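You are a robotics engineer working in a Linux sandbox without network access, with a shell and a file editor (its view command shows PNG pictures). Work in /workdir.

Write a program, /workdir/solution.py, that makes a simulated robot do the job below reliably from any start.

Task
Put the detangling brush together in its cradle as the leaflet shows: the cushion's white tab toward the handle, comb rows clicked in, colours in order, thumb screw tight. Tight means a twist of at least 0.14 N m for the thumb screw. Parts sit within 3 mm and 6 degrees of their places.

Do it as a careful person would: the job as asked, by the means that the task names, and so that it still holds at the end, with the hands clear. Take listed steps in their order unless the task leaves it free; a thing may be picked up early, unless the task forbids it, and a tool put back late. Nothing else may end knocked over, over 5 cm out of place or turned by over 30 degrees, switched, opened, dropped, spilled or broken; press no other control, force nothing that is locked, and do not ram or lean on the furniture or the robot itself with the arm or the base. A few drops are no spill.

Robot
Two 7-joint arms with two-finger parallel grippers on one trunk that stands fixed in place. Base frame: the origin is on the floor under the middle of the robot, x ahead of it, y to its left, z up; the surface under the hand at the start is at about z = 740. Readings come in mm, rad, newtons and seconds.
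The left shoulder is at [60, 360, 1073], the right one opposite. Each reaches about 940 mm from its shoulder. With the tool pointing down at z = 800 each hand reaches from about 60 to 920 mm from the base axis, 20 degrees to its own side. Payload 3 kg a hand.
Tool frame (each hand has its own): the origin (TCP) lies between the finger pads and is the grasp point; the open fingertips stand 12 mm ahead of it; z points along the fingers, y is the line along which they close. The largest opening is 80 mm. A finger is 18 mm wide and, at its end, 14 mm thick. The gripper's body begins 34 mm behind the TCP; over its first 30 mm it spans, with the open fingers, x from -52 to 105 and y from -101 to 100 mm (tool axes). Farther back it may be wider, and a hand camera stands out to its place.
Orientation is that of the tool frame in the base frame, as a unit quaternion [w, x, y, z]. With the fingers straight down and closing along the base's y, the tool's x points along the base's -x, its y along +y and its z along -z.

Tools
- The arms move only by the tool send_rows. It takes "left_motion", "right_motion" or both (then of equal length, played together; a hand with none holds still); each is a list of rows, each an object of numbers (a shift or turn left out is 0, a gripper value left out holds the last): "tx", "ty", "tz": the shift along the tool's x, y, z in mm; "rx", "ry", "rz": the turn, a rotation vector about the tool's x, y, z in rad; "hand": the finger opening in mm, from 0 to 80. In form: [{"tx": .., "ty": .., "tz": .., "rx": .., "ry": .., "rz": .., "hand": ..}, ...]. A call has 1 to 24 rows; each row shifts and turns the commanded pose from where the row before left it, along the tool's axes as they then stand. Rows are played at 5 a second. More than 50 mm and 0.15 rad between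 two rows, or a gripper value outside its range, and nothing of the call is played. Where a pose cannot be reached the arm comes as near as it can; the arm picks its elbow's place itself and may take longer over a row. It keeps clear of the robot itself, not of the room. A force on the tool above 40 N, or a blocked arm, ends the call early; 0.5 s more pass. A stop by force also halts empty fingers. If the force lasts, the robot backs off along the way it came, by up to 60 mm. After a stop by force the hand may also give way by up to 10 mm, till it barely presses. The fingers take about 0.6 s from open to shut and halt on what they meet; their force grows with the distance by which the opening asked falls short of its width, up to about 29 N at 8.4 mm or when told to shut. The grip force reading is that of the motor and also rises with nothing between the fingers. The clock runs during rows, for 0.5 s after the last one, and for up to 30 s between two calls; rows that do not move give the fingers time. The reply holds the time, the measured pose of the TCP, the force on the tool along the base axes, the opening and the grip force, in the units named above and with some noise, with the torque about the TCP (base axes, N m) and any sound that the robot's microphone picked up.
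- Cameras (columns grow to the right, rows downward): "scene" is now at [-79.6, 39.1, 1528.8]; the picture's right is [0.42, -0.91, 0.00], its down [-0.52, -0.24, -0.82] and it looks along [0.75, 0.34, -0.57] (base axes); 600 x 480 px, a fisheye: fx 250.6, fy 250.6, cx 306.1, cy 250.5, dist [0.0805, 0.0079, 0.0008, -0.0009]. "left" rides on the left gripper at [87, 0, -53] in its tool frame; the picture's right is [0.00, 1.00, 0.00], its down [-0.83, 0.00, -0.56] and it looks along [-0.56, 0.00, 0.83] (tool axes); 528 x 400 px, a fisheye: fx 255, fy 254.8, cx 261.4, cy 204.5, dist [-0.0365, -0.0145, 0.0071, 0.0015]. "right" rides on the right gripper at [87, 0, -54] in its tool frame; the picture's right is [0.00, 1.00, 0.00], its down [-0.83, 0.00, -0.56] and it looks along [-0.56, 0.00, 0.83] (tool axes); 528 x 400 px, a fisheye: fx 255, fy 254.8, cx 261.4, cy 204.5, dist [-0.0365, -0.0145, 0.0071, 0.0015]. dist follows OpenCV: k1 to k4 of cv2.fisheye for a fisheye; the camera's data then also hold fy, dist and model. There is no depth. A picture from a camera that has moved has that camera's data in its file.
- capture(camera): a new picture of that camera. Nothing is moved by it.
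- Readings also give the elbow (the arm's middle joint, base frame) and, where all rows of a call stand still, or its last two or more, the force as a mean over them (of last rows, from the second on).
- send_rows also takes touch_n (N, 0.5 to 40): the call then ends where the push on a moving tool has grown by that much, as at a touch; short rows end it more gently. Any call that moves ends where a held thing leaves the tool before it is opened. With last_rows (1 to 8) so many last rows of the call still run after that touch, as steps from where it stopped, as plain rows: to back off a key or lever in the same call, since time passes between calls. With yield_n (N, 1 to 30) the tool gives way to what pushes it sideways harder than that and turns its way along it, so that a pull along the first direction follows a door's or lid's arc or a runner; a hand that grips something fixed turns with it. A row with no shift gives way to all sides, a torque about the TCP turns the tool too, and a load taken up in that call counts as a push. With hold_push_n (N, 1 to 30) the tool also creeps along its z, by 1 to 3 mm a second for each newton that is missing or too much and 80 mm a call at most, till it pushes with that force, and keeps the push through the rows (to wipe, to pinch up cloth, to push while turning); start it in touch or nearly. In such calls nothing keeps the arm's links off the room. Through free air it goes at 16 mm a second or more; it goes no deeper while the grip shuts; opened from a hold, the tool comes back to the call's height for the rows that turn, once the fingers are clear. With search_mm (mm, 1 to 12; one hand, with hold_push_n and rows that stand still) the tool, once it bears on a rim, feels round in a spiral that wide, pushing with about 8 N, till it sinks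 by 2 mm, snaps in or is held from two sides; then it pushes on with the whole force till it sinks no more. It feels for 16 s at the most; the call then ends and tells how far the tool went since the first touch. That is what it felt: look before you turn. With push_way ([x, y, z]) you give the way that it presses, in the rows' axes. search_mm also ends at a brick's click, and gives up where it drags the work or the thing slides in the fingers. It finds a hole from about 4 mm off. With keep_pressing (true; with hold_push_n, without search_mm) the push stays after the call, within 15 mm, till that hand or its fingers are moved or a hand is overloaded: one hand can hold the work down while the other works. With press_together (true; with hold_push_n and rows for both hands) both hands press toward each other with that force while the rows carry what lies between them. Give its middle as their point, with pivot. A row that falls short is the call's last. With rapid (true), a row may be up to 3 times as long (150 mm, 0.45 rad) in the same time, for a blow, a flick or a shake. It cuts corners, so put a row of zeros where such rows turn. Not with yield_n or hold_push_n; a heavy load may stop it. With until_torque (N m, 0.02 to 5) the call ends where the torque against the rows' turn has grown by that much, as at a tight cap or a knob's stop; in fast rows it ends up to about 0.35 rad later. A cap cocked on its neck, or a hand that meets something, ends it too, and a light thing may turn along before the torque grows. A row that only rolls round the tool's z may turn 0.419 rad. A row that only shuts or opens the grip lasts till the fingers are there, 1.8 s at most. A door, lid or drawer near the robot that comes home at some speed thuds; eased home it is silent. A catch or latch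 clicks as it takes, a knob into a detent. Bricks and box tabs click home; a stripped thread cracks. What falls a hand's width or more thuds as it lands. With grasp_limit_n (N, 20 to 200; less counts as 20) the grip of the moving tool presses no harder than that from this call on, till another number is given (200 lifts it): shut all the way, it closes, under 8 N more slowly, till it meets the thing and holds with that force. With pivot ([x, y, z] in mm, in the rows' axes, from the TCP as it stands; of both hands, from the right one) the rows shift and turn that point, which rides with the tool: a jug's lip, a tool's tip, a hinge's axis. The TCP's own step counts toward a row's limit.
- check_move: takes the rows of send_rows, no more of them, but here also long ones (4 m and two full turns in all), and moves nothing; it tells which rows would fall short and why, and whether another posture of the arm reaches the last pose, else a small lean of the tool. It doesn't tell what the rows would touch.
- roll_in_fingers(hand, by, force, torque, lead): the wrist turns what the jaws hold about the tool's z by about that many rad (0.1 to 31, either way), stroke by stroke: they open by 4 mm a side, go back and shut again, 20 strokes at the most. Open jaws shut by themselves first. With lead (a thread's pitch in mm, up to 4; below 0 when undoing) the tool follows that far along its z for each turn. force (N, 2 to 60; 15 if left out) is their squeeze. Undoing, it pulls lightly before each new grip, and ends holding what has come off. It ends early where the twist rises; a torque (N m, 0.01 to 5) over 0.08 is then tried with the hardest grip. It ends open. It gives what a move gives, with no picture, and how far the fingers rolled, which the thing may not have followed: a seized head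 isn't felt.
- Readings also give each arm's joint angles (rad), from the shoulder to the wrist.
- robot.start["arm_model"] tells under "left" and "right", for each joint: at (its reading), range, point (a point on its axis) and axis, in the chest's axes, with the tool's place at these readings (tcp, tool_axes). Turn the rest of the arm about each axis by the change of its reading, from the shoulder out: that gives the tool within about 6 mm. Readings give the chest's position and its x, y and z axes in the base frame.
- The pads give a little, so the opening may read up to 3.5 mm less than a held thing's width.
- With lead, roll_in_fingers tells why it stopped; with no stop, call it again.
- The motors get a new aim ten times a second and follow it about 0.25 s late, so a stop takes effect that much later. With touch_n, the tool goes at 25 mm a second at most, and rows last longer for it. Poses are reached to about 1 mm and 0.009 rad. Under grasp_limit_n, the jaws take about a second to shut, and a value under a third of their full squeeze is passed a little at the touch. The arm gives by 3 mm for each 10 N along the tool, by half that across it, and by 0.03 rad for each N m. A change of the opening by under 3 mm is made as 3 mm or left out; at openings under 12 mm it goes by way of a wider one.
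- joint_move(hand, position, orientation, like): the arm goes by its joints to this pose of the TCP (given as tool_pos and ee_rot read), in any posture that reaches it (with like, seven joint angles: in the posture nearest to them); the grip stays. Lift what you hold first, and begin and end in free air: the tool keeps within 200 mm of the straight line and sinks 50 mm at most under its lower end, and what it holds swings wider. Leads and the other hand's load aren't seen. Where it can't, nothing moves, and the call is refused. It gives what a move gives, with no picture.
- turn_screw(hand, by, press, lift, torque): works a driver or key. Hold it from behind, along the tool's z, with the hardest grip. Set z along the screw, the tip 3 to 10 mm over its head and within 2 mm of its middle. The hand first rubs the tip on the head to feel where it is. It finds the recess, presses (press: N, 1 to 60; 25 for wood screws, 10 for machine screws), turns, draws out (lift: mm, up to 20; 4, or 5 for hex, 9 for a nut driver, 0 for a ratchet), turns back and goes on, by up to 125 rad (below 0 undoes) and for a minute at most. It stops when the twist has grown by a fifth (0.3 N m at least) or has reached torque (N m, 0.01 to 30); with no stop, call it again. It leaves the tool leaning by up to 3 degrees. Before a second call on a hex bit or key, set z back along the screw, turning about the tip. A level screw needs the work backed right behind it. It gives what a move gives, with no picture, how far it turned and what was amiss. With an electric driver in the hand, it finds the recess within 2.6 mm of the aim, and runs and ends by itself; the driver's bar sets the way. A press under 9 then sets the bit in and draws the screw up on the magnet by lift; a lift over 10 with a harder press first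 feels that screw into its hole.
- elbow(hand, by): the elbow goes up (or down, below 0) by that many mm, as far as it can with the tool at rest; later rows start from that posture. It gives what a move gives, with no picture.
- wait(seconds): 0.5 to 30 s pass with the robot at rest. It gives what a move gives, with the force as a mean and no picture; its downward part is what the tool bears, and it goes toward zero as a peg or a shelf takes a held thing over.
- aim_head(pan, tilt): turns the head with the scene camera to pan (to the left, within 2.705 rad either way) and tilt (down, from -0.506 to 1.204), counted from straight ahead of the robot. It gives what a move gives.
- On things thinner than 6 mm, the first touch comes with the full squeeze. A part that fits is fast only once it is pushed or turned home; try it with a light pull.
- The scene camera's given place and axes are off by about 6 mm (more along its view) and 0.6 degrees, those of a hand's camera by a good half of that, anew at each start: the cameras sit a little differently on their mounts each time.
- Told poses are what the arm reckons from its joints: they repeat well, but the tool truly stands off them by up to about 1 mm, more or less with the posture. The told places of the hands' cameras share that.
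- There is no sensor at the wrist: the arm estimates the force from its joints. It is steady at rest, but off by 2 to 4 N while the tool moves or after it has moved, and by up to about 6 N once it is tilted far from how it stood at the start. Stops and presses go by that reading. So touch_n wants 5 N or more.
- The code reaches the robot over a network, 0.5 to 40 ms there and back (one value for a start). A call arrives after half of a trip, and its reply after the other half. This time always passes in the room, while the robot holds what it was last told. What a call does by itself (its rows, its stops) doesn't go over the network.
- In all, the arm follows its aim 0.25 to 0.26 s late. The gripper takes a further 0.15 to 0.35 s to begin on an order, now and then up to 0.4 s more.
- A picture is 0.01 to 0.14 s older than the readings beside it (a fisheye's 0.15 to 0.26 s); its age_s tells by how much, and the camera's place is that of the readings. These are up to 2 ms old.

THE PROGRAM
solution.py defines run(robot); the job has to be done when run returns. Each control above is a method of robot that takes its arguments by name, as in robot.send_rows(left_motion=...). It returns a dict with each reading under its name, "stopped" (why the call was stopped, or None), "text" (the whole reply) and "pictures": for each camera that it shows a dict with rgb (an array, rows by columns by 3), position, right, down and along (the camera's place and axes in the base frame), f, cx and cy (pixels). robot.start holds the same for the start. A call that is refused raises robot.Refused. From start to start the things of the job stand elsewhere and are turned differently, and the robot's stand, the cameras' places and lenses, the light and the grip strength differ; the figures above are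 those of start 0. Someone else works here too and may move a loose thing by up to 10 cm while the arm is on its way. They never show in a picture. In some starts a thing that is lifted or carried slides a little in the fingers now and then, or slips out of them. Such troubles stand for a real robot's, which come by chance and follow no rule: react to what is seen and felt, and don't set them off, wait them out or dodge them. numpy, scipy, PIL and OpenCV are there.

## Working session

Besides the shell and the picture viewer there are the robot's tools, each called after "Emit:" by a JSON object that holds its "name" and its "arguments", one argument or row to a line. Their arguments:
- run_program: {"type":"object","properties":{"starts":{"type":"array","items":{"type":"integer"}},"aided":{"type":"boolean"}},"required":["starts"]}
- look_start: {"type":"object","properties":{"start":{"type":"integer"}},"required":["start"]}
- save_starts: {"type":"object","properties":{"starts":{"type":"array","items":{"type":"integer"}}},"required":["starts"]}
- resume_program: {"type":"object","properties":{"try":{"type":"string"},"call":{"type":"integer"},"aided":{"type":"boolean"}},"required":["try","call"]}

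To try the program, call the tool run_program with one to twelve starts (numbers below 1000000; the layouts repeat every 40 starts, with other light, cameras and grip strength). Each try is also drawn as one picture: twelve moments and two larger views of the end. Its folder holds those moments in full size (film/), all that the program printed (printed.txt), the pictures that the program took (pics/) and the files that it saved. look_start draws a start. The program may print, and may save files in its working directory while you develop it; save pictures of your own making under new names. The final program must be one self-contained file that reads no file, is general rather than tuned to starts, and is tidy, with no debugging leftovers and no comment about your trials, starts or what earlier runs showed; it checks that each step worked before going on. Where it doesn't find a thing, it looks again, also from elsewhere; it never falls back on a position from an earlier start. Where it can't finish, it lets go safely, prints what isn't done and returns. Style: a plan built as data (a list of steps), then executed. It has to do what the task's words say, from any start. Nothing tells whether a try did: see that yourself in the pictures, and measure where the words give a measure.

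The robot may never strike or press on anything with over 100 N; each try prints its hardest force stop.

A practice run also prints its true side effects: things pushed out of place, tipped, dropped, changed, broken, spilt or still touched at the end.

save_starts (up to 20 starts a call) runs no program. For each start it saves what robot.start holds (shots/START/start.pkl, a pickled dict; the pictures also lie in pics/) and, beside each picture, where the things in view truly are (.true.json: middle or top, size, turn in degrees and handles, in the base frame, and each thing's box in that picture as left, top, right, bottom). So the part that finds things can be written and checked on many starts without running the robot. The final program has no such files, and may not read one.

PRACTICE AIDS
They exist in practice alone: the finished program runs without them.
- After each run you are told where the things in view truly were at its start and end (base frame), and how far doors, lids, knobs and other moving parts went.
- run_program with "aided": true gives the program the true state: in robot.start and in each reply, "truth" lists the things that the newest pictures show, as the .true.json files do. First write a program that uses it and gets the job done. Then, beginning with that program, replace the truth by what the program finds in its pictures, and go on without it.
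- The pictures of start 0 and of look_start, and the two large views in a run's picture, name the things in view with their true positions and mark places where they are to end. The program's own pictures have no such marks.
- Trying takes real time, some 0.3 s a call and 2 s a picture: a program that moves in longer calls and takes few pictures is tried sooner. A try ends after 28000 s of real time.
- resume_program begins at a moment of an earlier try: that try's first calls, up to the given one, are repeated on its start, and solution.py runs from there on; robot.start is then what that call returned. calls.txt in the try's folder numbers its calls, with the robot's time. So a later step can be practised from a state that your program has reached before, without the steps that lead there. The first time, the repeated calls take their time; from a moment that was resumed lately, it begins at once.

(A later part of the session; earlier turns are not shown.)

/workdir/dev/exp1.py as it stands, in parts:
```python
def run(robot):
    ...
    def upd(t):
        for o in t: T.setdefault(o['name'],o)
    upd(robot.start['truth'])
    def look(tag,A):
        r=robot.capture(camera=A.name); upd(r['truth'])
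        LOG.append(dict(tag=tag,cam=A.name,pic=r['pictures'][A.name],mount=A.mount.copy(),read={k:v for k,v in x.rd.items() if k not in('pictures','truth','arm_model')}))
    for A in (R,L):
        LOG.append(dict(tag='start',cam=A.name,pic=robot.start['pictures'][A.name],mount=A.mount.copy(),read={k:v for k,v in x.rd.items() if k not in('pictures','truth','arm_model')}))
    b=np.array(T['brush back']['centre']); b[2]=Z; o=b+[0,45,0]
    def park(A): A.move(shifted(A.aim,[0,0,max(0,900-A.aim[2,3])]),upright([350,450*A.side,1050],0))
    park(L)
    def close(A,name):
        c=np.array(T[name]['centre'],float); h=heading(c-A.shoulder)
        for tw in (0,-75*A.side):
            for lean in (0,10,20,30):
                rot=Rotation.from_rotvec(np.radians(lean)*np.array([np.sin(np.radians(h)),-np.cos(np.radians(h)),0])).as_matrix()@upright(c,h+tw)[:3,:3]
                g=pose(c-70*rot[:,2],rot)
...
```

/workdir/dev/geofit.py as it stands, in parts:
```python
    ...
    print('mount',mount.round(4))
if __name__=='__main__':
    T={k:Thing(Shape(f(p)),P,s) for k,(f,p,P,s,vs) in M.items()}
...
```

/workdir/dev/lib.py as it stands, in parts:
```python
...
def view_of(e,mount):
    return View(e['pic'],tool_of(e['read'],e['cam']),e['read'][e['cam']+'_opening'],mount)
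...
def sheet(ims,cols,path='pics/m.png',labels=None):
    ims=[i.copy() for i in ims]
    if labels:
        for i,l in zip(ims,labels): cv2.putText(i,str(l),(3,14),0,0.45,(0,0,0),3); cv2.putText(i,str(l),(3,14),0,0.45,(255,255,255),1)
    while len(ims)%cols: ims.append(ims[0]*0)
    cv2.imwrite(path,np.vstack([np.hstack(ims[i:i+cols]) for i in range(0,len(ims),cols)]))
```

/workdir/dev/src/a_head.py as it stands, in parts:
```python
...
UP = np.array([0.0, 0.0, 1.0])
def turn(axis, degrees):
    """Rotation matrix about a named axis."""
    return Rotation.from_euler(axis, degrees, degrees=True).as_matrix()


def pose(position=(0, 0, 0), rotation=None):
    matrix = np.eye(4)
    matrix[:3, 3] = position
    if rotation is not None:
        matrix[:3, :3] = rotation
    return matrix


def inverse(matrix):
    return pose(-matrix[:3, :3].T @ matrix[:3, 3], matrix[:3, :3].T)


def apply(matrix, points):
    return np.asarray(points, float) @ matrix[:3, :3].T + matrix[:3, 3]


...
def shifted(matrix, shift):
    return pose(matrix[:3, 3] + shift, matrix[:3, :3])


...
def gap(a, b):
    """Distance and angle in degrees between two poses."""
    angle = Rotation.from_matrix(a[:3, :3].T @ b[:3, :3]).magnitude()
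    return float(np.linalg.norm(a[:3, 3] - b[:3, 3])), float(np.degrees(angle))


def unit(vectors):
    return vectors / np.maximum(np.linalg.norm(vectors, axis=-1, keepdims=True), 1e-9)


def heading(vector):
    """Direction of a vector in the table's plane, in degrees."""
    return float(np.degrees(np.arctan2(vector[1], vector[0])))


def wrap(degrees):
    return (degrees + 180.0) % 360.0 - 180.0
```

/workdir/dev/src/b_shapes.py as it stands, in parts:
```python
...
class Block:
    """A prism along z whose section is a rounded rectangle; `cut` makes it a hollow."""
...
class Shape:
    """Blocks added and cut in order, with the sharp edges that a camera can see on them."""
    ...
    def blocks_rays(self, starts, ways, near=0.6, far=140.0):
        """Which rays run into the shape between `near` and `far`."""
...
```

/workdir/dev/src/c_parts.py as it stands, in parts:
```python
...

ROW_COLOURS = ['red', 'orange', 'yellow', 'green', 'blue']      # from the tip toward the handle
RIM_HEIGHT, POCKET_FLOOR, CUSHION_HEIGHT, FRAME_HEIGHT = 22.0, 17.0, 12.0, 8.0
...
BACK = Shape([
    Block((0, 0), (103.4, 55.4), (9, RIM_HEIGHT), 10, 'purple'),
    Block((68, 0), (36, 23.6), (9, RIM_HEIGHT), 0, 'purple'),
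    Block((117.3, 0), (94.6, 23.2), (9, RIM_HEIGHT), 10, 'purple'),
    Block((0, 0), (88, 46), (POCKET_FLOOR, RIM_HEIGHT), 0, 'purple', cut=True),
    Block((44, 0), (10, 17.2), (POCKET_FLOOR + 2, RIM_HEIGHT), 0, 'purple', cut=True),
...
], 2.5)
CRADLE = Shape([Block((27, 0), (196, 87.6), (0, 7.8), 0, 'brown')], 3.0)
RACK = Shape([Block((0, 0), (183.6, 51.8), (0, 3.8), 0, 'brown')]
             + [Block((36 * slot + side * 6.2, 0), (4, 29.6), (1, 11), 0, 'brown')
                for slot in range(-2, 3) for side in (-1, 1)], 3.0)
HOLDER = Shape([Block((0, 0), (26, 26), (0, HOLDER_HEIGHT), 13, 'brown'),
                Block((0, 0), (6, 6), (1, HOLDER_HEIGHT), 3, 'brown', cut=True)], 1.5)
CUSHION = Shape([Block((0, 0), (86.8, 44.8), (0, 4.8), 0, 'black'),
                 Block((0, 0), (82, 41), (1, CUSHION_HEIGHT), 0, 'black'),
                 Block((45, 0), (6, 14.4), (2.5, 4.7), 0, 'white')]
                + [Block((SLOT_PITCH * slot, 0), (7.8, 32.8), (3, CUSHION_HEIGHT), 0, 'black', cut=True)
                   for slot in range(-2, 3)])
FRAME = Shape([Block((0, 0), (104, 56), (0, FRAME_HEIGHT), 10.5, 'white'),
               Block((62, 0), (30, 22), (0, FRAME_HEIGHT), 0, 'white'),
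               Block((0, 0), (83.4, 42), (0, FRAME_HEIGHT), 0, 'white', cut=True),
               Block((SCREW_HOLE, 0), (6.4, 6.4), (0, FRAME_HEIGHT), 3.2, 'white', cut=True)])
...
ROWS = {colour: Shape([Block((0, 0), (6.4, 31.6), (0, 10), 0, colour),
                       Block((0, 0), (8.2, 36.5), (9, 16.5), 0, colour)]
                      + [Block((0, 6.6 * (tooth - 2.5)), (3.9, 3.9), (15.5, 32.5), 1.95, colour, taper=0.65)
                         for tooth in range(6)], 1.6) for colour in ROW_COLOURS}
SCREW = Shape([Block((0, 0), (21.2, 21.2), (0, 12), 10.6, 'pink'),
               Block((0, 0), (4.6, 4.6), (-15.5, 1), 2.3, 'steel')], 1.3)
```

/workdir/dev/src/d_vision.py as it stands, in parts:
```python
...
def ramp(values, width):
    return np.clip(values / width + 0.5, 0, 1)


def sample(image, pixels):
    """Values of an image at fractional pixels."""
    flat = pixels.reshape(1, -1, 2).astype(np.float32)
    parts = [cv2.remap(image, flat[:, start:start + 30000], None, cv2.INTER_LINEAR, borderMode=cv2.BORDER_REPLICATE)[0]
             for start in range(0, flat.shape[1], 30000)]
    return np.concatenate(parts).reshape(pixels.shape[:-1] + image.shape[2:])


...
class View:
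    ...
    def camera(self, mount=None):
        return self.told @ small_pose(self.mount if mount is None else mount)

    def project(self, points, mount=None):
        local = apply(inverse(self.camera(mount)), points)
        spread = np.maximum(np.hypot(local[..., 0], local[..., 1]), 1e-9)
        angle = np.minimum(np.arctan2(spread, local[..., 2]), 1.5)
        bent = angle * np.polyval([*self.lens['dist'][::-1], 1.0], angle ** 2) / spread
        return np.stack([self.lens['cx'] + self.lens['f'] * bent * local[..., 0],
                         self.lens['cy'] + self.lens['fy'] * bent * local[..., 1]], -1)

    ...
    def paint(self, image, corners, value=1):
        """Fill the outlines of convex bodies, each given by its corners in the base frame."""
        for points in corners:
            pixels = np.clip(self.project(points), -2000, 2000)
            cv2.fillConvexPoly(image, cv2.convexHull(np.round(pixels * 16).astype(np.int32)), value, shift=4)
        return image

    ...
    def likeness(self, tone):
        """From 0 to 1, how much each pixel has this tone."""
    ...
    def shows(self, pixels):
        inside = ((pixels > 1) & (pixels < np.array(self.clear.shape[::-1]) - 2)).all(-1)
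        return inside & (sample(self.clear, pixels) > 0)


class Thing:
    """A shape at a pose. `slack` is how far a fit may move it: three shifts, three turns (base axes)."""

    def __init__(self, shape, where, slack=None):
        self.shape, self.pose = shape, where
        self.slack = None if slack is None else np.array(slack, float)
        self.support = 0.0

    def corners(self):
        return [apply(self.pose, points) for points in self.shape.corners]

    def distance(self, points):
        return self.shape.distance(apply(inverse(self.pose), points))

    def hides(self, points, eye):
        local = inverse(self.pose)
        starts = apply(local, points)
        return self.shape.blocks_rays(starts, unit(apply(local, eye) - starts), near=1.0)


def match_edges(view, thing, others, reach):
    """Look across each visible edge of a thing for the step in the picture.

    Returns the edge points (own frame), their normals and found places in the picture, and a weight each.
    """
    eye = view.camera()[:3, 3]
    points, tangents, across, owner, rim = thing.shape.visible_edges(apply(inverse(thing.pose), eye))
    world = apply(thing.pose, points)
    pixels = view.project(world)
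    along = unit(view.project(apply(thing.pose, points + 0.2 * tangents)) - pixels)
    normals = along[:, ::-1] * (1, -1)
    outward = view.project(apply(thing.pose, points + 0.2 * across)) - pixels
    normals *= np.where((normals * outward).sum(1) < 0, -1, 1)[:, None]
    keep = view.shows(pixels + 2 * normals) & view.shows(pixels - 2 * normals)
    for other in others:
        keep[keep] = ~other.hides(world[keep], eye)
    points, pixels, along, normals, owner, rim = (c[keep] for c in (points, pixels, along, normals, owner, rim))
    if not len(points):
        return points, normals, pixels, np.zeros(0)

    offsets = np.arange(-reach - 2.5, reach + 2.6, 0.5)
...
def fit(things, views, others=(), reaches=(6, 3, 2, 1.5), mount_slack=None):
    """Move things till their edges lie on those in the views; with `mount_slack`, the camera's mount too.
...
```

```bash
cd /workdir; mkdir -p data; for d in runs/015_* runs/016_*; do n=${d##*start}; mv $d/data.pkl data/$n.pkl; done; ls data; python3 - <<'EOF'
import sys; sys.path.insert(0,'dev')
from lib import *
D=pickle.load(open('data/10.pkl','rb')); L=D['log']
print([(i,e['tag'],e['cam'][0]) for i,e in enumerate(L)])
idx=[i for i,e in enumerate(L) if e['tag'] in('start','over')]
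sheet([L[i]['pic']['rgb'][:,:,::-1] for i in idx],3,labels=[f"{i} {L[i]['tag']} {L[i]['cam']}" for i in idx])
EOF
```

```text
10.pkl
11.pkl
13.pkl
16.pkl
19.pkl
2.pkl
23.pkl
25.pkl
26.pkl
27.pkl
39.pkl
5.pkl
6.pkl
9.pkl
[(0, 'start', 'r'), (1, 'start', 'l'), (2, 'over', 'r'), (3, 'over', 'r'), (4, 'calib', 'r'), (5, 'calib', 'r'), (6, 'calib', 'r'), (7, 'calib', 'r'), (8, 'calib', 'r'), (9, 'calib', 'r'), (10, 'close thumb screw', 'r'), (11, 'close thumb screw', 'r'), (12, 'close orange comb row', 'r'), (13, 'close orange comb row', 'r'), (14, 'close green comb row', 'r'), (15, 'close green comb row', 'r'), (16, 'close brush cushion', 'r'), (17, 'close brush cushion', 'r'), (18, 'close brush frame', 'r'), (19, 'close brush frame', 'r'), (20, 'close red comb row', 'r'), (21, 'close red comb row', 'r'), (22, 'close yellow comb row', 'r'), (23, 'close yellow comb row', 'r'), (24, 'over', 'l'), (25, 'over', 'l'), (26, 'calib', 'l'), (27, 'calib', 'l'), (28, 'calib', 'l'), (29, 'calib', 'l'), (30, 'calib', 'l'), (31, 'calib', 'l'), (32, 'close blue comb row', 'l'), (33, 'close blue comb row', 'l')]
```

View /workdir/pics/m.png

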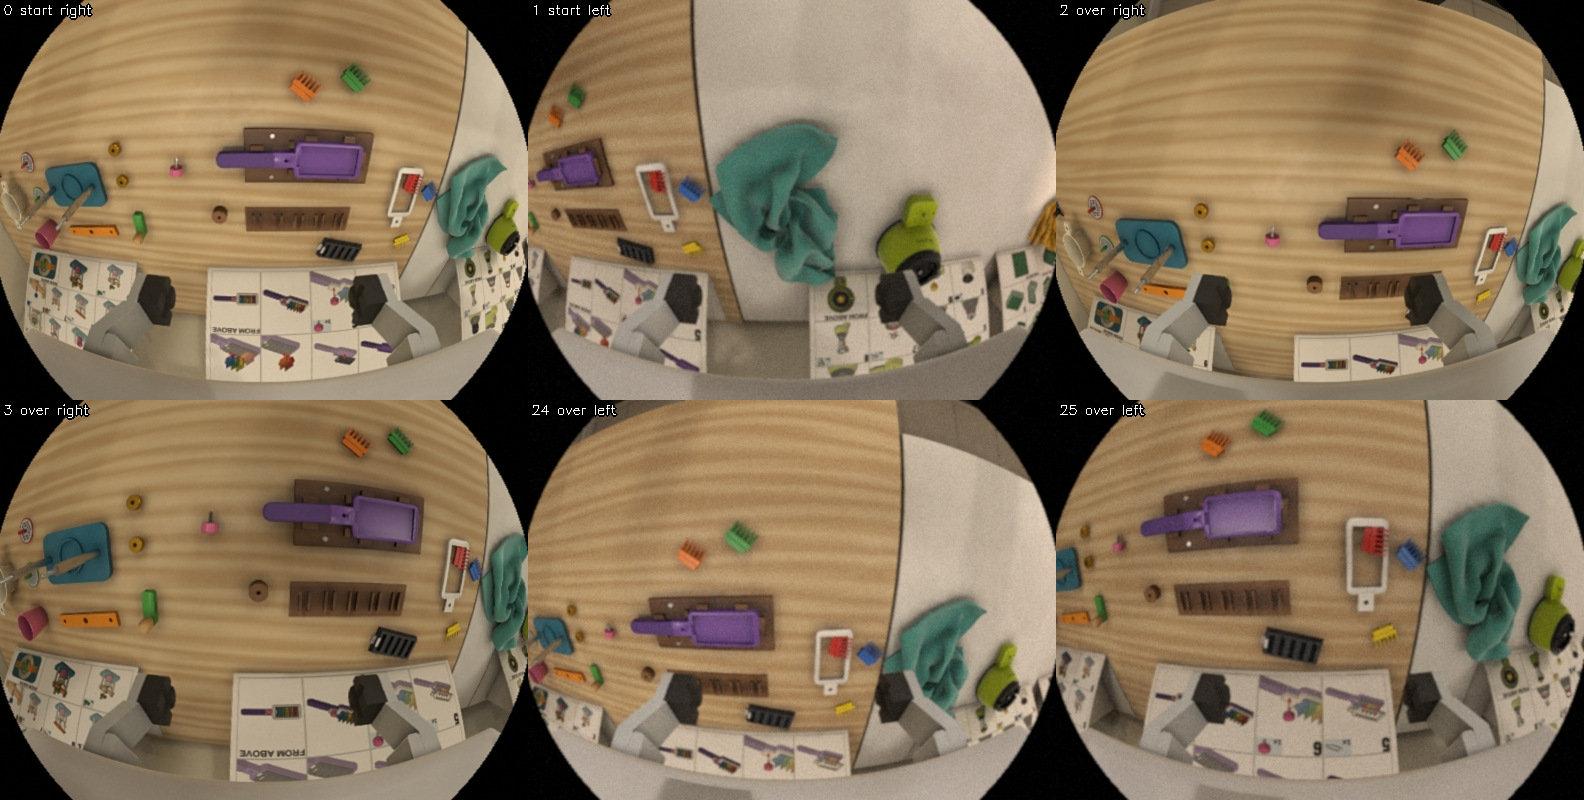

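```bash
cd /workdir; python3 - <<'EOF'
import sys; sys.path.insert(0,'dev')
from lib import *
ims=[];lab=[]
for f in sorted(glob.glob('data/*.pkl')):
    D=pickle.load(open(f,'rb')); L=D['log']; c=np.array(D['truth']['leaflet']['centre'])
    # leaflet plane, lower right panel
    u,w=np.meshgrid(np.arange(-110,-0,0.4),np.arange(100,20,-0.4))
    P=np.stack([c[0]-96+w*np.sin(.58),c[1]-(u+210),740+w*np.cos(.58)],-1)
    P[...,1]=c[1]-210-u[:,::-1]; P=P[:,::-1]
    best=None
    for e in L:
        v=view_of(e,np.zeros(6)); px=v.project(P); 
        if v.shows(px[60:170,30:240]).mean()<.97: continue
        s=np.linalg.norm(px[100,0]-px[100,-1])
        if best is None or s>best[0]: best=(s,sample(v.rgb,px))
    if best: ims.append(np.clip(best[1][:,:,::-1],0,255).astype(np.uint8)); lab.append(f)
sheet(ims,5,labels=lab)
EOF
```

```text
(no output)
```

View /workdir/pics/m.png

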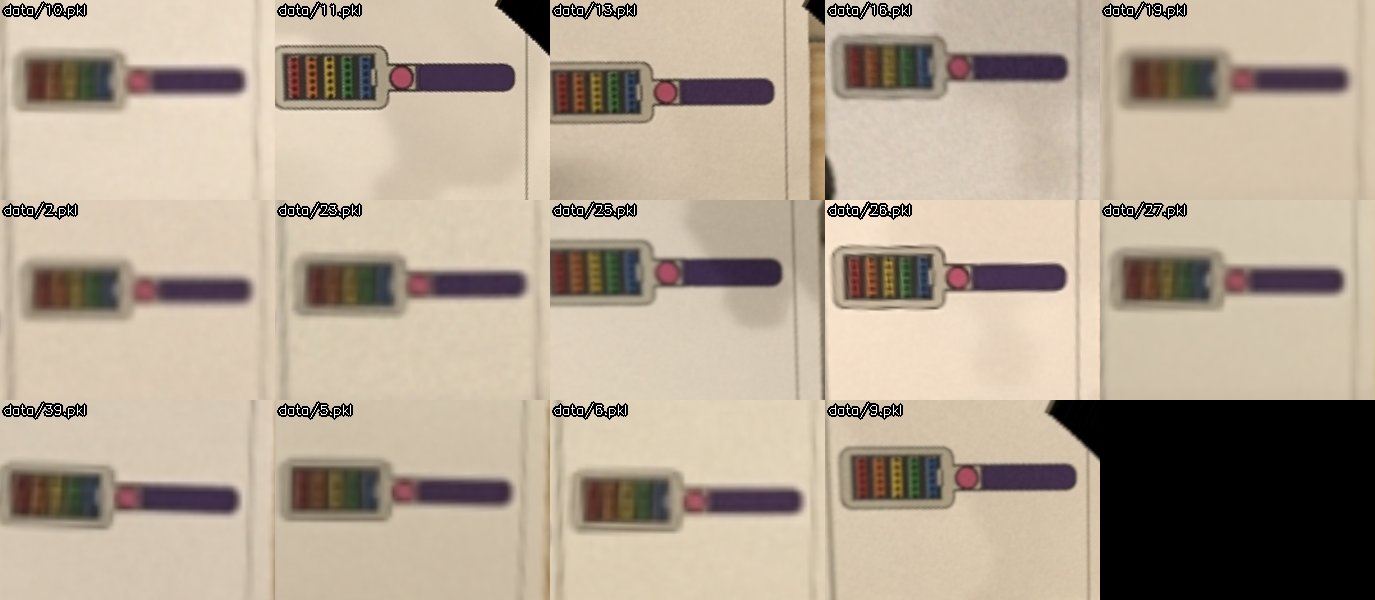

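```bash
cd /workdir; python3 - <<'EOF'
import sys; sys.path.insert(0,'dev')
from lib import *
ims=[];lab=[]
for s,n in [(2,'green'),(5,'orange'),(5,'green'),(5,'blue'),(6,'blue'),(6,'screw'),(9,'yellow'),(9,'blue'),(10,'red'),(10,'blue'),(10,'cushion'),(11,'blue'),(11,'screw'),(13,'orange'),(16,'green'),(16,'screw'),(19,'yellow'),(19,'screw'),(23,'orange'),(23,'blue'),(25,'orange'),(26,'blue'),(27,'blue'),(39,'red'),(39,'yellow'),(25,'screw'),(27,'orange'),(6,'red')]:
    L=pickle.load(open(f'data/{s}.pkl','rb'))['log']
    e=[e for e in L if n in e['tag']][0]
    ims.append(cv2.resize(e['pic']['rgb'][110:290,170:360,::-1],None,fx=1.2,fy=1.2,interpolation=cv2.INTER_CUBIC)); lab.append(f'{s} {n}')
sheet(ims,7,labels=lab)
EOF
```

```text
(no output)
```

View /workdir/pics/m.png

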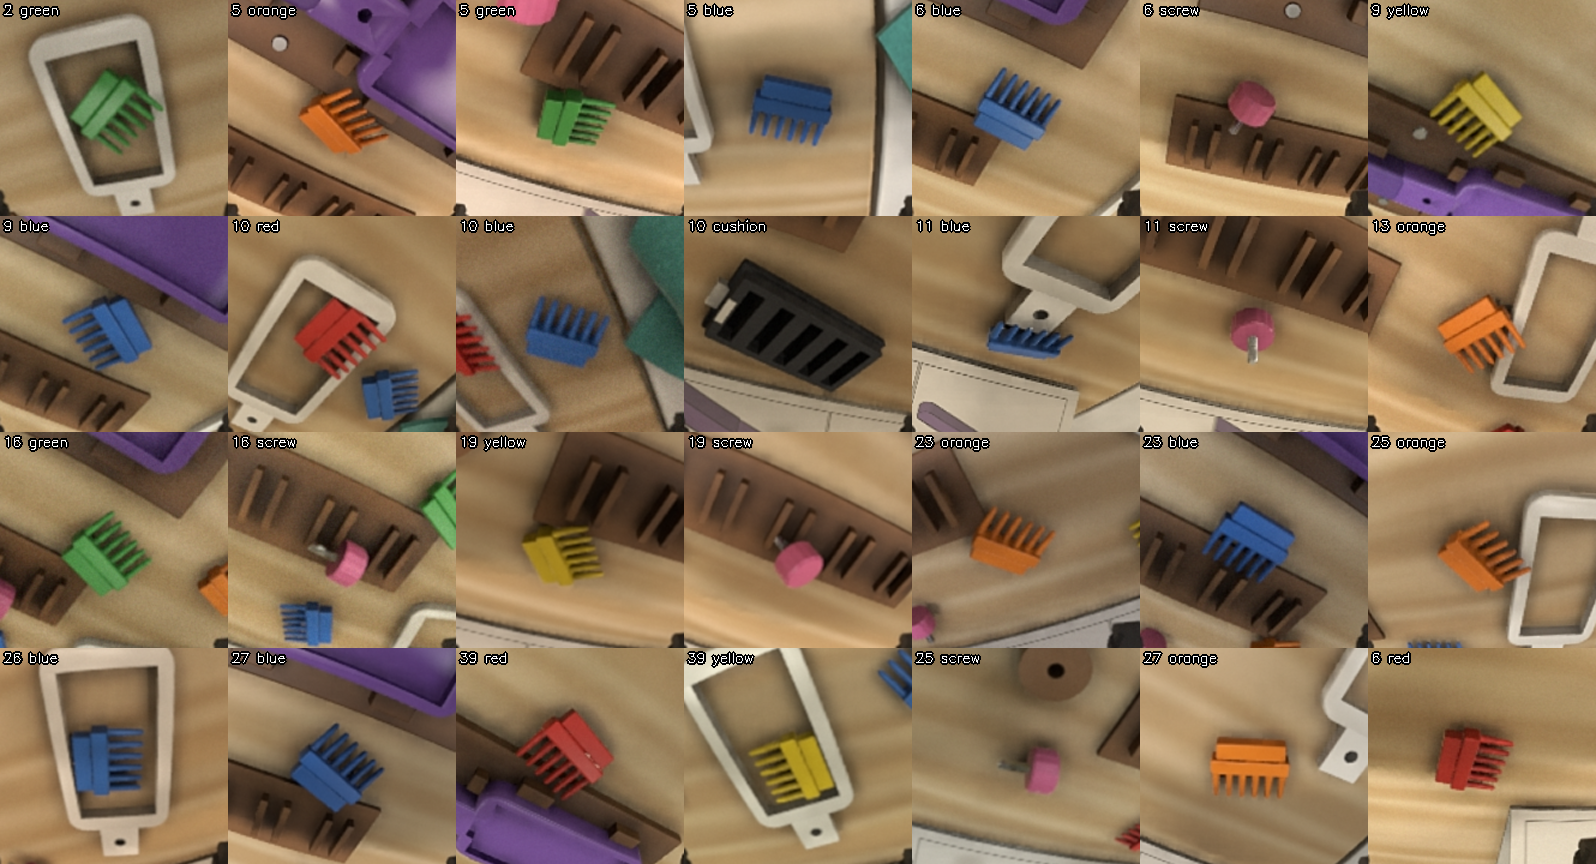

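```bash
cd /workdir; python3 - <<'EOF'
import sys; sys.path.insert(0,'dev')
from lib import *
D=pickle.load(open('data/9.pkl','rb')); L=D['log']; m=np.zeros(6)
V=[view_of(e,m) for e in L if e['tag']=='calib' and e['cam']=='right']
b=np.array(D['truth']['brush back']['centre'])+[0,56.5,-15]
back=Thing(BACK,pose(b,turn('z',-90)),[5,5,5,.003,.003,.05]); fit([back],V,reaches=(10,7,5,3,2,1.5,1.5),mount_slack=[4,4,4,.008,.008,.008]); print(m.round(4),back.pose[:3,3],back.support)
ims=[]
for h in (18,):
  for k in (0,1,4,5):
    x,y=np.meshgrid(np.arange(-80,170,1/3),np.arange(50,-50,-1/3))
    im=np.clip(sample(V[k].rgb,V[k].project(apply(back.pose,np.stack([x,y,x*0+h],-1))))*1.5,0,255).astype(np.uint8)[:,:,::-1].copy()
    for g in range(-80,170,20): cv2.line(im,((g+80)*3,0),((g+80)*3,8),(255,255,255)); cv2.putText(im,str(g),((g+80)*3,20),0,.35,(255,255,255))
    for g in range(-40,50,10): cv2.line(im,(0,(50-g)*3),(8,(50-g)*3),(255,255,255)); cv2.putText(im,str(g),(10,(50-g)*3),0,.35,(255,255,255))
    ims.append(im)
sheet(ims,2)
EOF
```

```text
[-1.9392 -0.0789  0.891  -0.0031  0.0109 -0.0084] [590.56919951 -32.6060303  738.7940695 ] 0.826067415730337
```

View /workdir/pics/m.png

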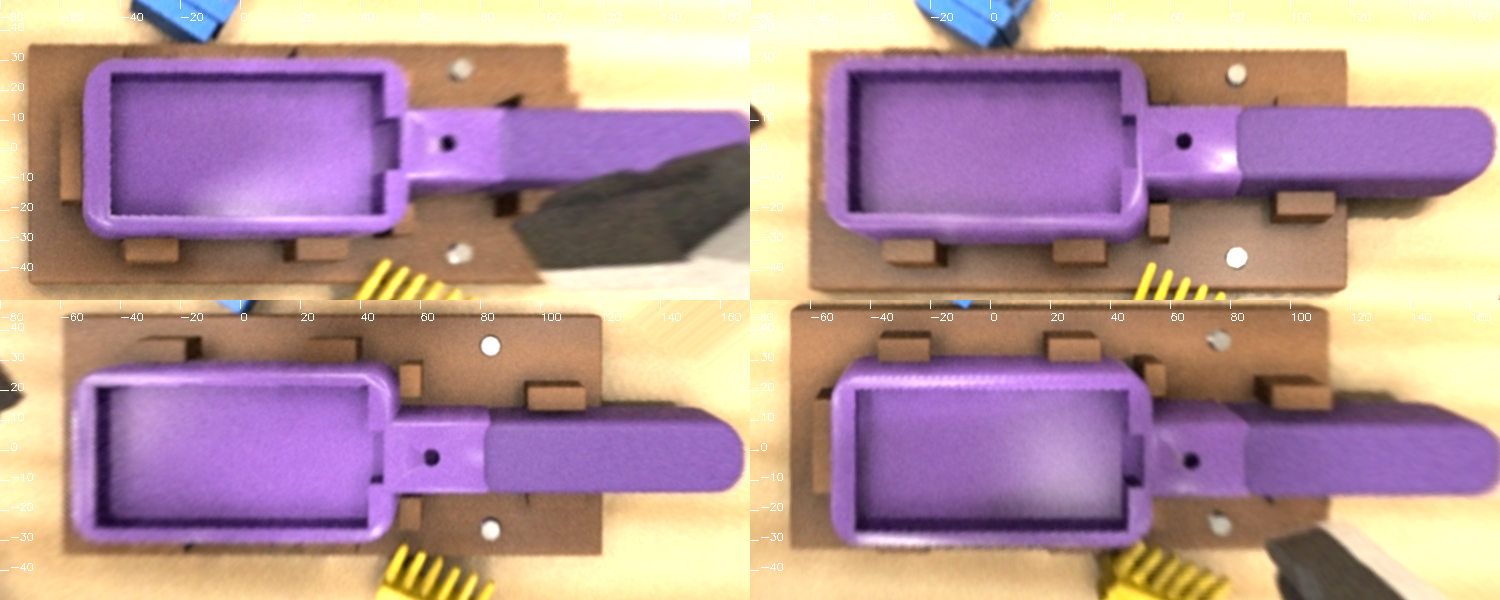

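```bash
cd /workdir; python3 - <<'EOF'
p='dev/src/c_parts.py'; s=open(p).read()
s=s.replace('''CRADLE = Shape([Block((27, 0), (196, 87.6), (0, 7.8), 0, 'brown')], 3.0)''',
'''CRADLE = Shape([Block((27, 0), (196, 87.6), (0, 7.8), 0, 'brown'), Block((-56, 0), (7, 31), (1, 17), 0, 'brown')]
               + [Block((x, side * y), size, (1, top), 0, 'brown') for side in (-1, 1)
                  for x, y, size, top in ((-28, 33, (17, 8), 17), (28, 33, (17, 8), 17), (56, 22, (7, 11), 17),
                                          (105, 17, (19, 8), 17), (80, 34, (7, 7), 10))], 3.0)''')
s=s.replace('''                 Block((45, 0), (6, 14.4), (2.5, 4.7), 0, 'white')]''','''                 Block((45, 0), (6, 14.4), (2.5, 4.7), 0, 'white'),
                 Block((39, 0), (4.2, 14.4), (10, CUSHION_HEIGHT + 0.3), 0, 'white')]''')
open(p,'w').write(s)
p='dev/src/d_vision.py'; s=open(p).read()
old=s[s.index('class Thing:'):s.index('def match_edges')]
new='''class Thing:
    """A shape at a pose. `slack` is how far a fit may move it: three shifts, three turns (base axes)."""

    def __init__(self, shape, where, slack=None):
        self.shape, self.pose = shape, where
        self.slack = None if slack is None else np.array(slack, float)
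        self.support = 0.0

    @property
    def middle(self):
        return apply(self.pose, self.shape.box.mean(0))

    def corners(self):
        return [apply(self.pose, points) for points in self.shape.corners]

    def skin(self, every=1):
        return apply(self.pose, self.shape.skin[0][::every])

    def distance(self, points):
        return self.shape.distance(apply(inverse(self.pose), points))

    def hides(self, points, eye):
        local = inverse(self.pose)
        starts = apply(local, points)
        return self.shape.blocks_rays(starts, unit(apply(local, eye) - starts), near=1.0)

    def resemblance(self, view, others=()):
        """From 0 to 1, how well the view has the thing's tones at its place; None if it doesn't show that place."""
        eye = view.camera()[:3, 3]
        points, tones = self.shape.skin
        shares = []
        for tone in dict.fromkeys(block.tone for block in self.shape.solids):
            own = points[tones == tone]
            own = apply(self.pose, own[::len(own) // 400 + 1])
            own = own[~self.hides(own, eye)]
            seen = view.shows(view.project(own)) if len(own) else np.zeros(0, bool)
            for other in others:
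                seen[seen] = ~other.hides(own[seen], eye)
            if seen.sum() > 0.5 * len(seen):
                shares.append(sample(view.likeness(tone), view.project(own[seen])).mean())
            elif not shares:
                return None
        return float(0.6 * shares[0] + 0.4 * shares[-1])


def resting(shape, rotation, place):
    """The pose of a shape that is turned so and lies with its middle over a place on a surface."""
    lowest = (np.vstack(shape.corners) @ rotation[2]).min()
    return pose([*(place[:2] - (rotation @ shape.box.mean(0))[:2]), place[2] - lowest], rotation)


def sightings(view, shape, rest, centre, spans, grain, turns):
    """Slide and turn a shape's outline over the table as the view shows it: (overlap, pose), the best first."""
    points, tones = shape.skin
    points = apply(resting(shape, rest, np.zeros(3)), points[tones == shape.blocks[0].tone])
    points = points[::len(points) // 4000 + 1]
    level = points[:, 2].mean()
    cells = np.stack(np.meshgrid(*[np.arange(-span, span, grain) for span in spans], [level], indexing='ij'), -1)[:, :, 0]
    pixels = view.project(centre + cells)
    like = sample(view.likeness(shape.blocks[0].tone), pixels) * view.shows(pixels)
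    if like.sum() * grain ** 2 < 80:
        return []
    sight = view.camera()[:3, 3] - centre
    parallax = (level - points[:, 2:]) * sight[:2] / sight[2]
    size = int((np.linalg.norm(points[:, :2], axis=1).max() + np.abs(parallax).max() + 7) / grain)
    band = np.ones((2 * round(5 / grain) + 1,) * 2, np.uint8)
    found = []
    for yaw in range(0, 360, turns):
        spots = np.round((points[:, :2] @ turn('z', yaw)[:2, :2].T + parallax) / grain).astype(int) + size
        inside = np.zeros((2 * size + 1,) * 2, np.float32)
        inside[spots[:, 0], spots[:, 1]] = 1
        inside = cv2.morphologyEx(inside, cv2.MORPH_CLOSE, np.ones((2, 2), np.uint8), anchor=(0, 0))
        covered, spilt = (cv2.filter2D(like, -1, kernel, borderType=cv2.BORDER_CONSTANT)
                          for kernel in (inside, cv2.dilate(inside, band) - inside))
        overlap = covered / (inside.sum() + spilt)
        for _ in range(3):
            best = np.unravel_index(overlap.argmax(), overlap.shape)
            found.append((float(overlap[best]), resting(shape, turn('z', yaw) @ rest, centre + cells[best] * (1, 1, 0))))
            cv2.circle(overlap, tuple(map(int, best[::-1])), size, 0, -1)
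    return sorted(found, key=lambda sighting: -sighting[0])


def distinct(ranked, differ, count):
    """The first few of a ranking that differ from all those taken before them."""
    taken = []
    for entry in ranked:
        if len(taken) < count and all(differ(entry, other) for other in taken):
            taken.append(entry)
    return taken


'''
s=s.replace(old,new)
s=s.replace("inside = cv2.morphologyEx(inside, cv2.MORPH_CLOSE, np.ones((2, 2), np.uint8), anchor=(0, 0))\n","inside = ndimage.binary_closing(inside, np.ones((2, 2))).astype(np.float32)\n")
s=s.replace('''    flat = pixels.reshape(1, -1, 2).astype(np.float32)
''','''    if not pixels.size:
        return np.zeros(pixels.shape[:-1] + image.shape[2:])
    flat = pixels.reshape(1, -1, 2).astype(np.float32)
''')
open(p,'w').write(s)
EOF
cat > dev/src/f_bench.py <<'EOF'

# ---------------------------------------------------------------- the bench

LEVEL = np.eye(3)
ON_TABLE = [4, 4, 0.01, 1e-4, 1e-4, 0.15]       # slack of a thing that lies flat
PROPPED = [4, 4, 4, 0.15, 0.15, 0.15]           # slack of a thing that may lean on another
WORK_AREA = np.array([330.0, 430.0])            # half spans round the brush in which parts are sought
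LEAFLET_LEAN = 33.0                             # degrees from upright


class Part(Thing):
    """A thing of the kit. `rests` are the ways in which it can lie; its pose is None while it isn't found."""

    def __init__(self, name, shape, rests=(LEVEL,)):
        super().__init__(shape, None)
        self.name, self.rests = name, rests
        self.views = []         # the closest views of it since it last moved
        self.fitted = False

    def posture(self):
        """The nearest way of lying, as its number, and the degrees by which the part is off it."""
        angles = [np.degrees(np.arccos(min(1.0, rest[2] @ self.pose[2, :3]))) for rest in self.rests]
        return int(np.argmin(angles)), min(angles)


def nearness(view, point):
    """The distance from which a view shows a point, counting a slanting look as farther."""
    sight = view.camera()[:3, 3] - point
    return np.linalg.norm(sight) ** 1.5 / max(sight[2], 1.0) ** 0.5 if view.shows(view.project([point]))[0] else np.inf


class Bench:
    """What the pictures have told of the table: the kit, the leaflet behind it and other things."""

    def __init__(self, parts):
        self.table = TABLE_HEIGHT
        self.back, self.rack, self.holder = Part('brush back', BACK), Part('rack', RACK), Part('holder', HOLDER)
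        self.parts = parts
        self.leaflet = None     # a point of its foot and the way behind it
        self.clutter = np.zeros((0, 2)), np.zeros(0, bool)

    def things(self, *without):
        """All that has a known place, but for those named."""
        known = [thing for thing in (self.back, self.rack, self.holder, *self.parts) if thing.pose is not None]
        if self.back.pose is not None:
            known.append(Thing(CRADLE, self.back.pose))
        return [thing for thing in known if thing not in without]

    def before_leaflet(self, points):
        """How far points lie before the foot of the leaflet."""
        return np.inf if self.leaflet is None else (self.leaflet[0] - points[..., :2]) @ self.leaflet[1]

    def settle(self, part, reaches=(5, 3, 2, 1.5)):
        """Fit a part to its views: flat on the table, unless it lies on or against something."""
        others = self.things(part)
        number, _ = part.posture()
        lean = Rotation.align_vectors([UP], [part.pose[:3, :3] @ part.rests[number][2]])[0].as_matrix()
        flat = Thing(part.shape, resting(part.shape, lean @ part.pose[:3, :3], [*part.middle[:2], self.table]))
        propped = any(other.distance(flat.skin(5)).min() < 0.7 for other in others if other.shape is not part.shape)
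        if not propped:
            part.pose = flat.pose
        part.slack = np.array(PROPPED if propped else ON_TABLE, float)
        fit([part], part.views, others, reaches)
        part.pose = shifted(part.pose, UP * max(0.0, self.table - part.skin(5)[:, 2].min()))

    def merit(self, part):
        """How well a part's views bear its pose out, from 0 to 1."""
        shares = [part.resemblance(view, self.things(part)) for view in part.views]
        return part.support * np.mean([share for share in shares if share is not None] or [0.0])

    def identify(self, part, views, place):
        """The best pose for a part near a place, with its merit and the views that gave it."""
        views = sorted((view for view in views if nearness(view, place) < np.inf), key=lambda v: nearness(v, place))[:3]
        span = np.ptp(part.shape.box, axis=0).max() / 2 + 30
        found = [sighting for rest in part.rests for view in views[:1]
                 for sighting in sightings(view, part.shape, rest, place, (span, span), span / 40, 6)]
        found = sorted(found, key=lambda sighting: -sighting[0])
        best = 0.0, None, []
        for overlap, guess in distinct(found, lambda a, b: gap(a[1], b[1])[1] > 40, 4):
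            if overlap > max(0.2, 0.7 * found[0][0]):
                part.pose, part.views = guess, views[:1]
                self.settle(part, (6, 4, 2.5))
                part.views = views
                self.settle(part)
                best = max(best, (self.merit(part), part.pose, views), key=lambda entry: entry[0])
        return best

    def find(self, part, views, centre=None, spans=WORK_AREA):
        """Seek a part in these views; its pose is None if they don't show it."""
        centre = np.array([*(self.back.middle if centre is None else centre)[:2], self.table])
        found = [(overlap, apply(guess, part.shape.box.mean(0))) for view in views
                 for overlap, guess in sightings(view, part.shape, part.rests[0], centre, spans, 3.0, 15)]
        found = sorted((entry for entry in found if entry[0] > 0.15 and self.before_leaflet(entry[1]) > 0),
                       key=lambda entry: -entry[0])
        trials = [self.identify(part, views, np.array([*place[:2], self.table]))
                  for overlap, place in distinct(found, lambda a, b: np.linalg.norm(a[1] - b[1]) > 30, 3)
                  if overlap > 0.6 * found[0][0]]
        part.score, part.pose, part.views = max(trials + [(LEAST_MERIT, None, [])], key=lambda entry: entry[0])
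        return part.pose is not None

    def find_leaflet(self, views):
        """Find the line behind the brush at which the wood gives way to white paper."""
        best = 0.0
        for yaw in np.arange(-8.0, 8.1, 1.0):
            axes = turn('z', yaw) @ self.back.pose[:3, :3]
            cells = np.stack(np.meshgrid(np.arange(-130.0, 131, 10), np.arange(150.0, 360), [0.0], indexing='ij'), -1)[:, :, 0]
            points = self.back.pose[:3, 3] + cells @ axes.T
            paper, count = 0.0, 1e-6
            for view in views:
                pixels = view.project(points)
                seen = view.shows(pixels)
                paper += (seen * sample(view.likeness('white') - view.likeness('wood'), pixels)).sum(0)
                count += seen.sum(0)
            rise = np.convolve(paper / count, np.r_[np.ones(6), -np.ones(6)], 'valid')
            if rise.max() > best:
                best, self.leaflet = rise.max(), (points[len(points) // 2, rise.argmax() + 5, :2], axes[:2, 1])

    def find_clutter(self, views):
        """Note the spots that coloured things outside the kit take up, and which of those things are large."""
        cells = np.stack(np.meshgrid(np.arange(-240.0, 300, 4), np.arange(-560.0, 560, 4), [0.0], indexing='ij'), -1)[:, :, 0]
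        points = cells + [*self.back.middle[:2], self.table]
        votes, count = 0.0, 1e-6
        for view in views:
            known = view.paint(np.zeros_like(view.clear), [c for thing in self.things() for c in thing.corners()])
            vivid = ramp(view.hsv[..., 1] - 0.33, 0.1) * ramp(view.hsv[..., 2] - 0.12, 0.1) * (1 - view.likeness('wood'))
            pixels = view.project(points)
            seen = view.shows(pixels)
            votes += seen * sample(vivid * (1 - cv2.dilate(known, np.ones((7, 7), np.uint8))), pixels)
            count += seen
        taken = ndimage.binary_opening((votes / count > 0.55) & (self.before_leaflet(points) > 0), np.ones((3, 3)))
        labels, _ = ndimage.label(ndimage.binary_closing(taken, np.ones((3, 3))))
        self.clutter = points[labels > 0][:, :2], np.bincount(labels.ravel())[labels[labels > 0]] > 300
EOF
sed -i 's/^ROW_COLOURS = /TABLE_HEIGHT = 740.0        # roughly; it is measured at the start\nLEAST_MERIT = 0.15\nROW_COLOURS = /' dev/src/c_parts.py
cat > dev/percep.py <<'EOF'
import sys,time; sys.path.insert(0,'dev')
from lib import *
def mkparts():
    ly=turn('y',90)
    return [Part('brush cushion',CUSHION)]+[Part(c+' comb row',ROWS[c],(ly,LEVEL,turn('x',90))) for c in ROW_COLOURS]+[Part('brush frame',FRAME),Part('thumb screw',SCREW,(ly,turn('y',180),turn('y',40)))]
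def survey(s):
    D=pickle.load(open(f'data/{s}.pkl','rb')); L=D['log']; T=D['truth']; M={'left':np.zeros(6),'right':np.zeros(6)}
    for e in L: e['v']=view_of(e,M[e['cam']])
    B=Bench(mkparts()); t0=time.time()
    B.find(B.back,[e['v'] for e in L if e['tag']=='start'],[600,0],(350,500)); tb=np.array(T['brush back']['centre'])+[0,56.5,-15]
    print(s,'back',(B.back.pose[:3,3]-tb).round(1),round(B.back.score,2),'t',round(time.time()-t0,1),end=' ')
    for cam in ('right','left'):
        V=[e['v'] for e in L if e['tag']=='calib' and e['cam']==cam]
        b=Thing(BACK,B.back.pose,[5,5,5,.003,.003,.05]); fit([b],V,reaches=(12,8,5,3,2,1.5,1.5),mount_slack=[4,4,4,.008,.008,.008])
        print(cam,(b.pose[:3,3]-tb).round(1),round(b.support,2),M[cam][:3].round(1),end=' ')
        if cam=='right': B.back.pose=b.pose; B.table=740
    V=[e['v'] for e in L if e['tag']=='over']
    B.find_leaflet(V); lf=np.array(T['leaflet']['centre']); print('leaf',round(B.leaflet[0][0]-(lf[0]-96.5),1),round(heading(B.leaflet[1]),0),T['leaflet']['yaw'],'t',round(time.time()-t0,1))
    return B,L,T,V
if __name__=='__main__':
  for s in sys.argv[1:]:
    B,L,T,V=survey(s); t0=time.time()
    for p in (B.rack,B.holder):
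        ok=B.find(p,V); print('  ',p.name,apply(inverse(B.back.pose),p.pose[:3,3]).round(1) if ok else None,round(p.score,2),end='')
    print()
    for p in B.parts:
        ok=B.find(p,V); t=T[p.name]
        print('  ',p.name[:12].ljust(12),(p.middle-t['centre']).round(1) if ok else None,round(p.score,2),'sup',round(p.support,2),p.posture()[0] if ok else '',round(np.degrees(np.arccos(p.pose[2,2]))) if ok else '',t['tilt'],'yaw',round(wrap(heading(p.pose[:3,1])-90-t['yaw'])) if ok else '')
    B.find_clutter(V); print('   t',round(time.time()-t0,1))
EOF
python3 dev/percep.py 10 5 2
```

```text
10 back [ 5.3 -0.7 -9. ] 0.69 t 1.2 right [ 0.7 -1.1  0.2] 0.84 [-0.3 -0.4 -1.8] left [-0.1  0.1  0.1] 0.81 [ 0.5  0.4 -2.6] leaf 4.2 0.0 -90.0 t 2.1
   rack [ 34.5 119.1  -0.3] 0.67   holder [112.5  28.1   1.4] 0.34
   brush cushio [0.7 0.6 0.1] 0.64 sup 0.28 0 0 0 yaw 0
   red comb row [-0.3  1.  -2.9] 0.35 sup 0.35 0 90 75 yaw 179
   orange comb  [ 2.634e+02 -3.747e+02  1.000e-01] 0.36 sup 0.24 0 90 90 yaw -140
   yellow comb  [-0.5  1.2  0.1] 0.49 sup 0.41 0 90 90 yaw 180
   green comb r [ 0.9 -0.4  0.1] 0.43 sup 0.3 0 90 90 yaw 179
   blue comb ro [-0.8  1.1  0.1] 0.37 sup 0.34 0 90 90 yaw -180
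   brush frame  [114.6 121.1  -0. ] 0.21 sup 0.1 0 0 0 yaw 179
   thumb screw  [-0.3 -0.7 -0.6] 0.25 sup 0.6 0 90 90 yaw 176
   t 20.8
5 back [ 3.7  4.  -9. ] 0.48 t 1.2 right [ 0.3 -0.2 -0.7] 0.82 [-3.4 -2.8 -2.5] left [ 0.1  0.3 -0.7] 0.85 [2.4 1.7 4. ] leaf 4.8 -1.0 -91.0 t 2.0
   rack [ 35.5 117.5   0.7] 0.63   holder [ 62.3 -32.6   1.9] 0.37
   brush cushio [-0.3  0.   0.1] 0.66 sup 0.27 0 0 0 yaw 0
   red comb row [-1.8 -0.8  0.1] 0.37 sup 0.33 0 90 90 yaw 179
   orange comb  [ 1.5  2.2 11. ] 0.28 sup 0.35 2 96 73 yaw -46
   yellow comb  [-1.1 -1.2  0.1] 0.49 sup 0.39 0 90 90 yaw 180
   green comb r [-1.9 -1.6  0.3] 0.53 sup 0.28 0 86 88 yaw 104
   blue comb ro [ -48.9 -608.4   14.4] 0.21 sup 0.13 2 90 90 yaw 49
   brush frame  [102.9 142.7  -0. ] 0.2 sup 0.05 0 0 0 yaw -179
   thumb screw  [-1.8 -1.3 -0.6] 0.27 sup 0.56 0 90 90 yaw -176
   t 20.6
2 back [ 4.7 -0.6 -9. ] 0.61 t 1.4 right [ 0.6  0.1 -1.8] 0.82 [ 1.8 -0.6 -1.6] left [ 0.  -0.2 -0.6] 0.84 [-3.3  3.6  1.4] leaf 7.1 0.0 -90.0 t 2.3
   rack [ 35.  119.1   1.8] 0.61   holder [ 64.8 -30.    3. ] 0.34
   brush cushio [ 0.1 -0.4  0.1] 0.61 sup 0.21 0 0 0 yaw 0
   red comb row [0.4 0.2 0.1] 0.31 sup 0.28 0 90 90 yaw -178
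   orange comb  [ 5.300e+00 -1.922e+02  1.000e-01] 0.32 sup 0.26 0 90 90 yaw -1
   yellow comb  [0.3 1.8 0.1] 0.44 sup 0.37 0 90 90 yaw -179
   green comb r [ 0.2  1.3 -2.9] 0.48 sup 0.26 0 90 75 yaw -180
   blue comb ro [  -7.6 -279.5   14.4] 0.2 sup 0.13 2 90 90 yaw -20
   brush frame  [204.9 211.2  -0. ] 0.19 sup 0.17 0 0 0 yaw 51
   thumb screw  [ 0.9  1.  -0.6] 0.17 sup 0.43 0 90 90 yaw 179
   t 21.5
```

```bash
cd /workdir; python3 - <<'EOF'
import sys; sys.path.insert(0,'dev')
from lib import *
ims=[]
for s,i in ((10,1),(10,3),(2,1),(5,3)):
    L=pickle.load(open(f'data/{s}.pkl','rb'))['log']; e=[e for e in L if e['tag']=='over'][i]; v=view_of(e,np.zeros(6))
    cols={'red':(0,0,255),'orange':(0,140,255),'yellow':(0,255,255),'green':(0,200,0),'blue':(255,80,0),'pink':(200,100,255),'purple':(160,0,120),'brown':(20,50,100),'black':(128,128,0),'white':(255,255,255)}
    im=sum(v.likeness(t)[...,None]*np.array(c) for t,c in cols.items())
    ims+= [np.clip(v.rgb[:,:,::-1],0,255).astype(np.uint8),np.clip(im,0,255).astype(np.uint8)]
sheet(ims,4)
EOF
```

```text
(no output)
```

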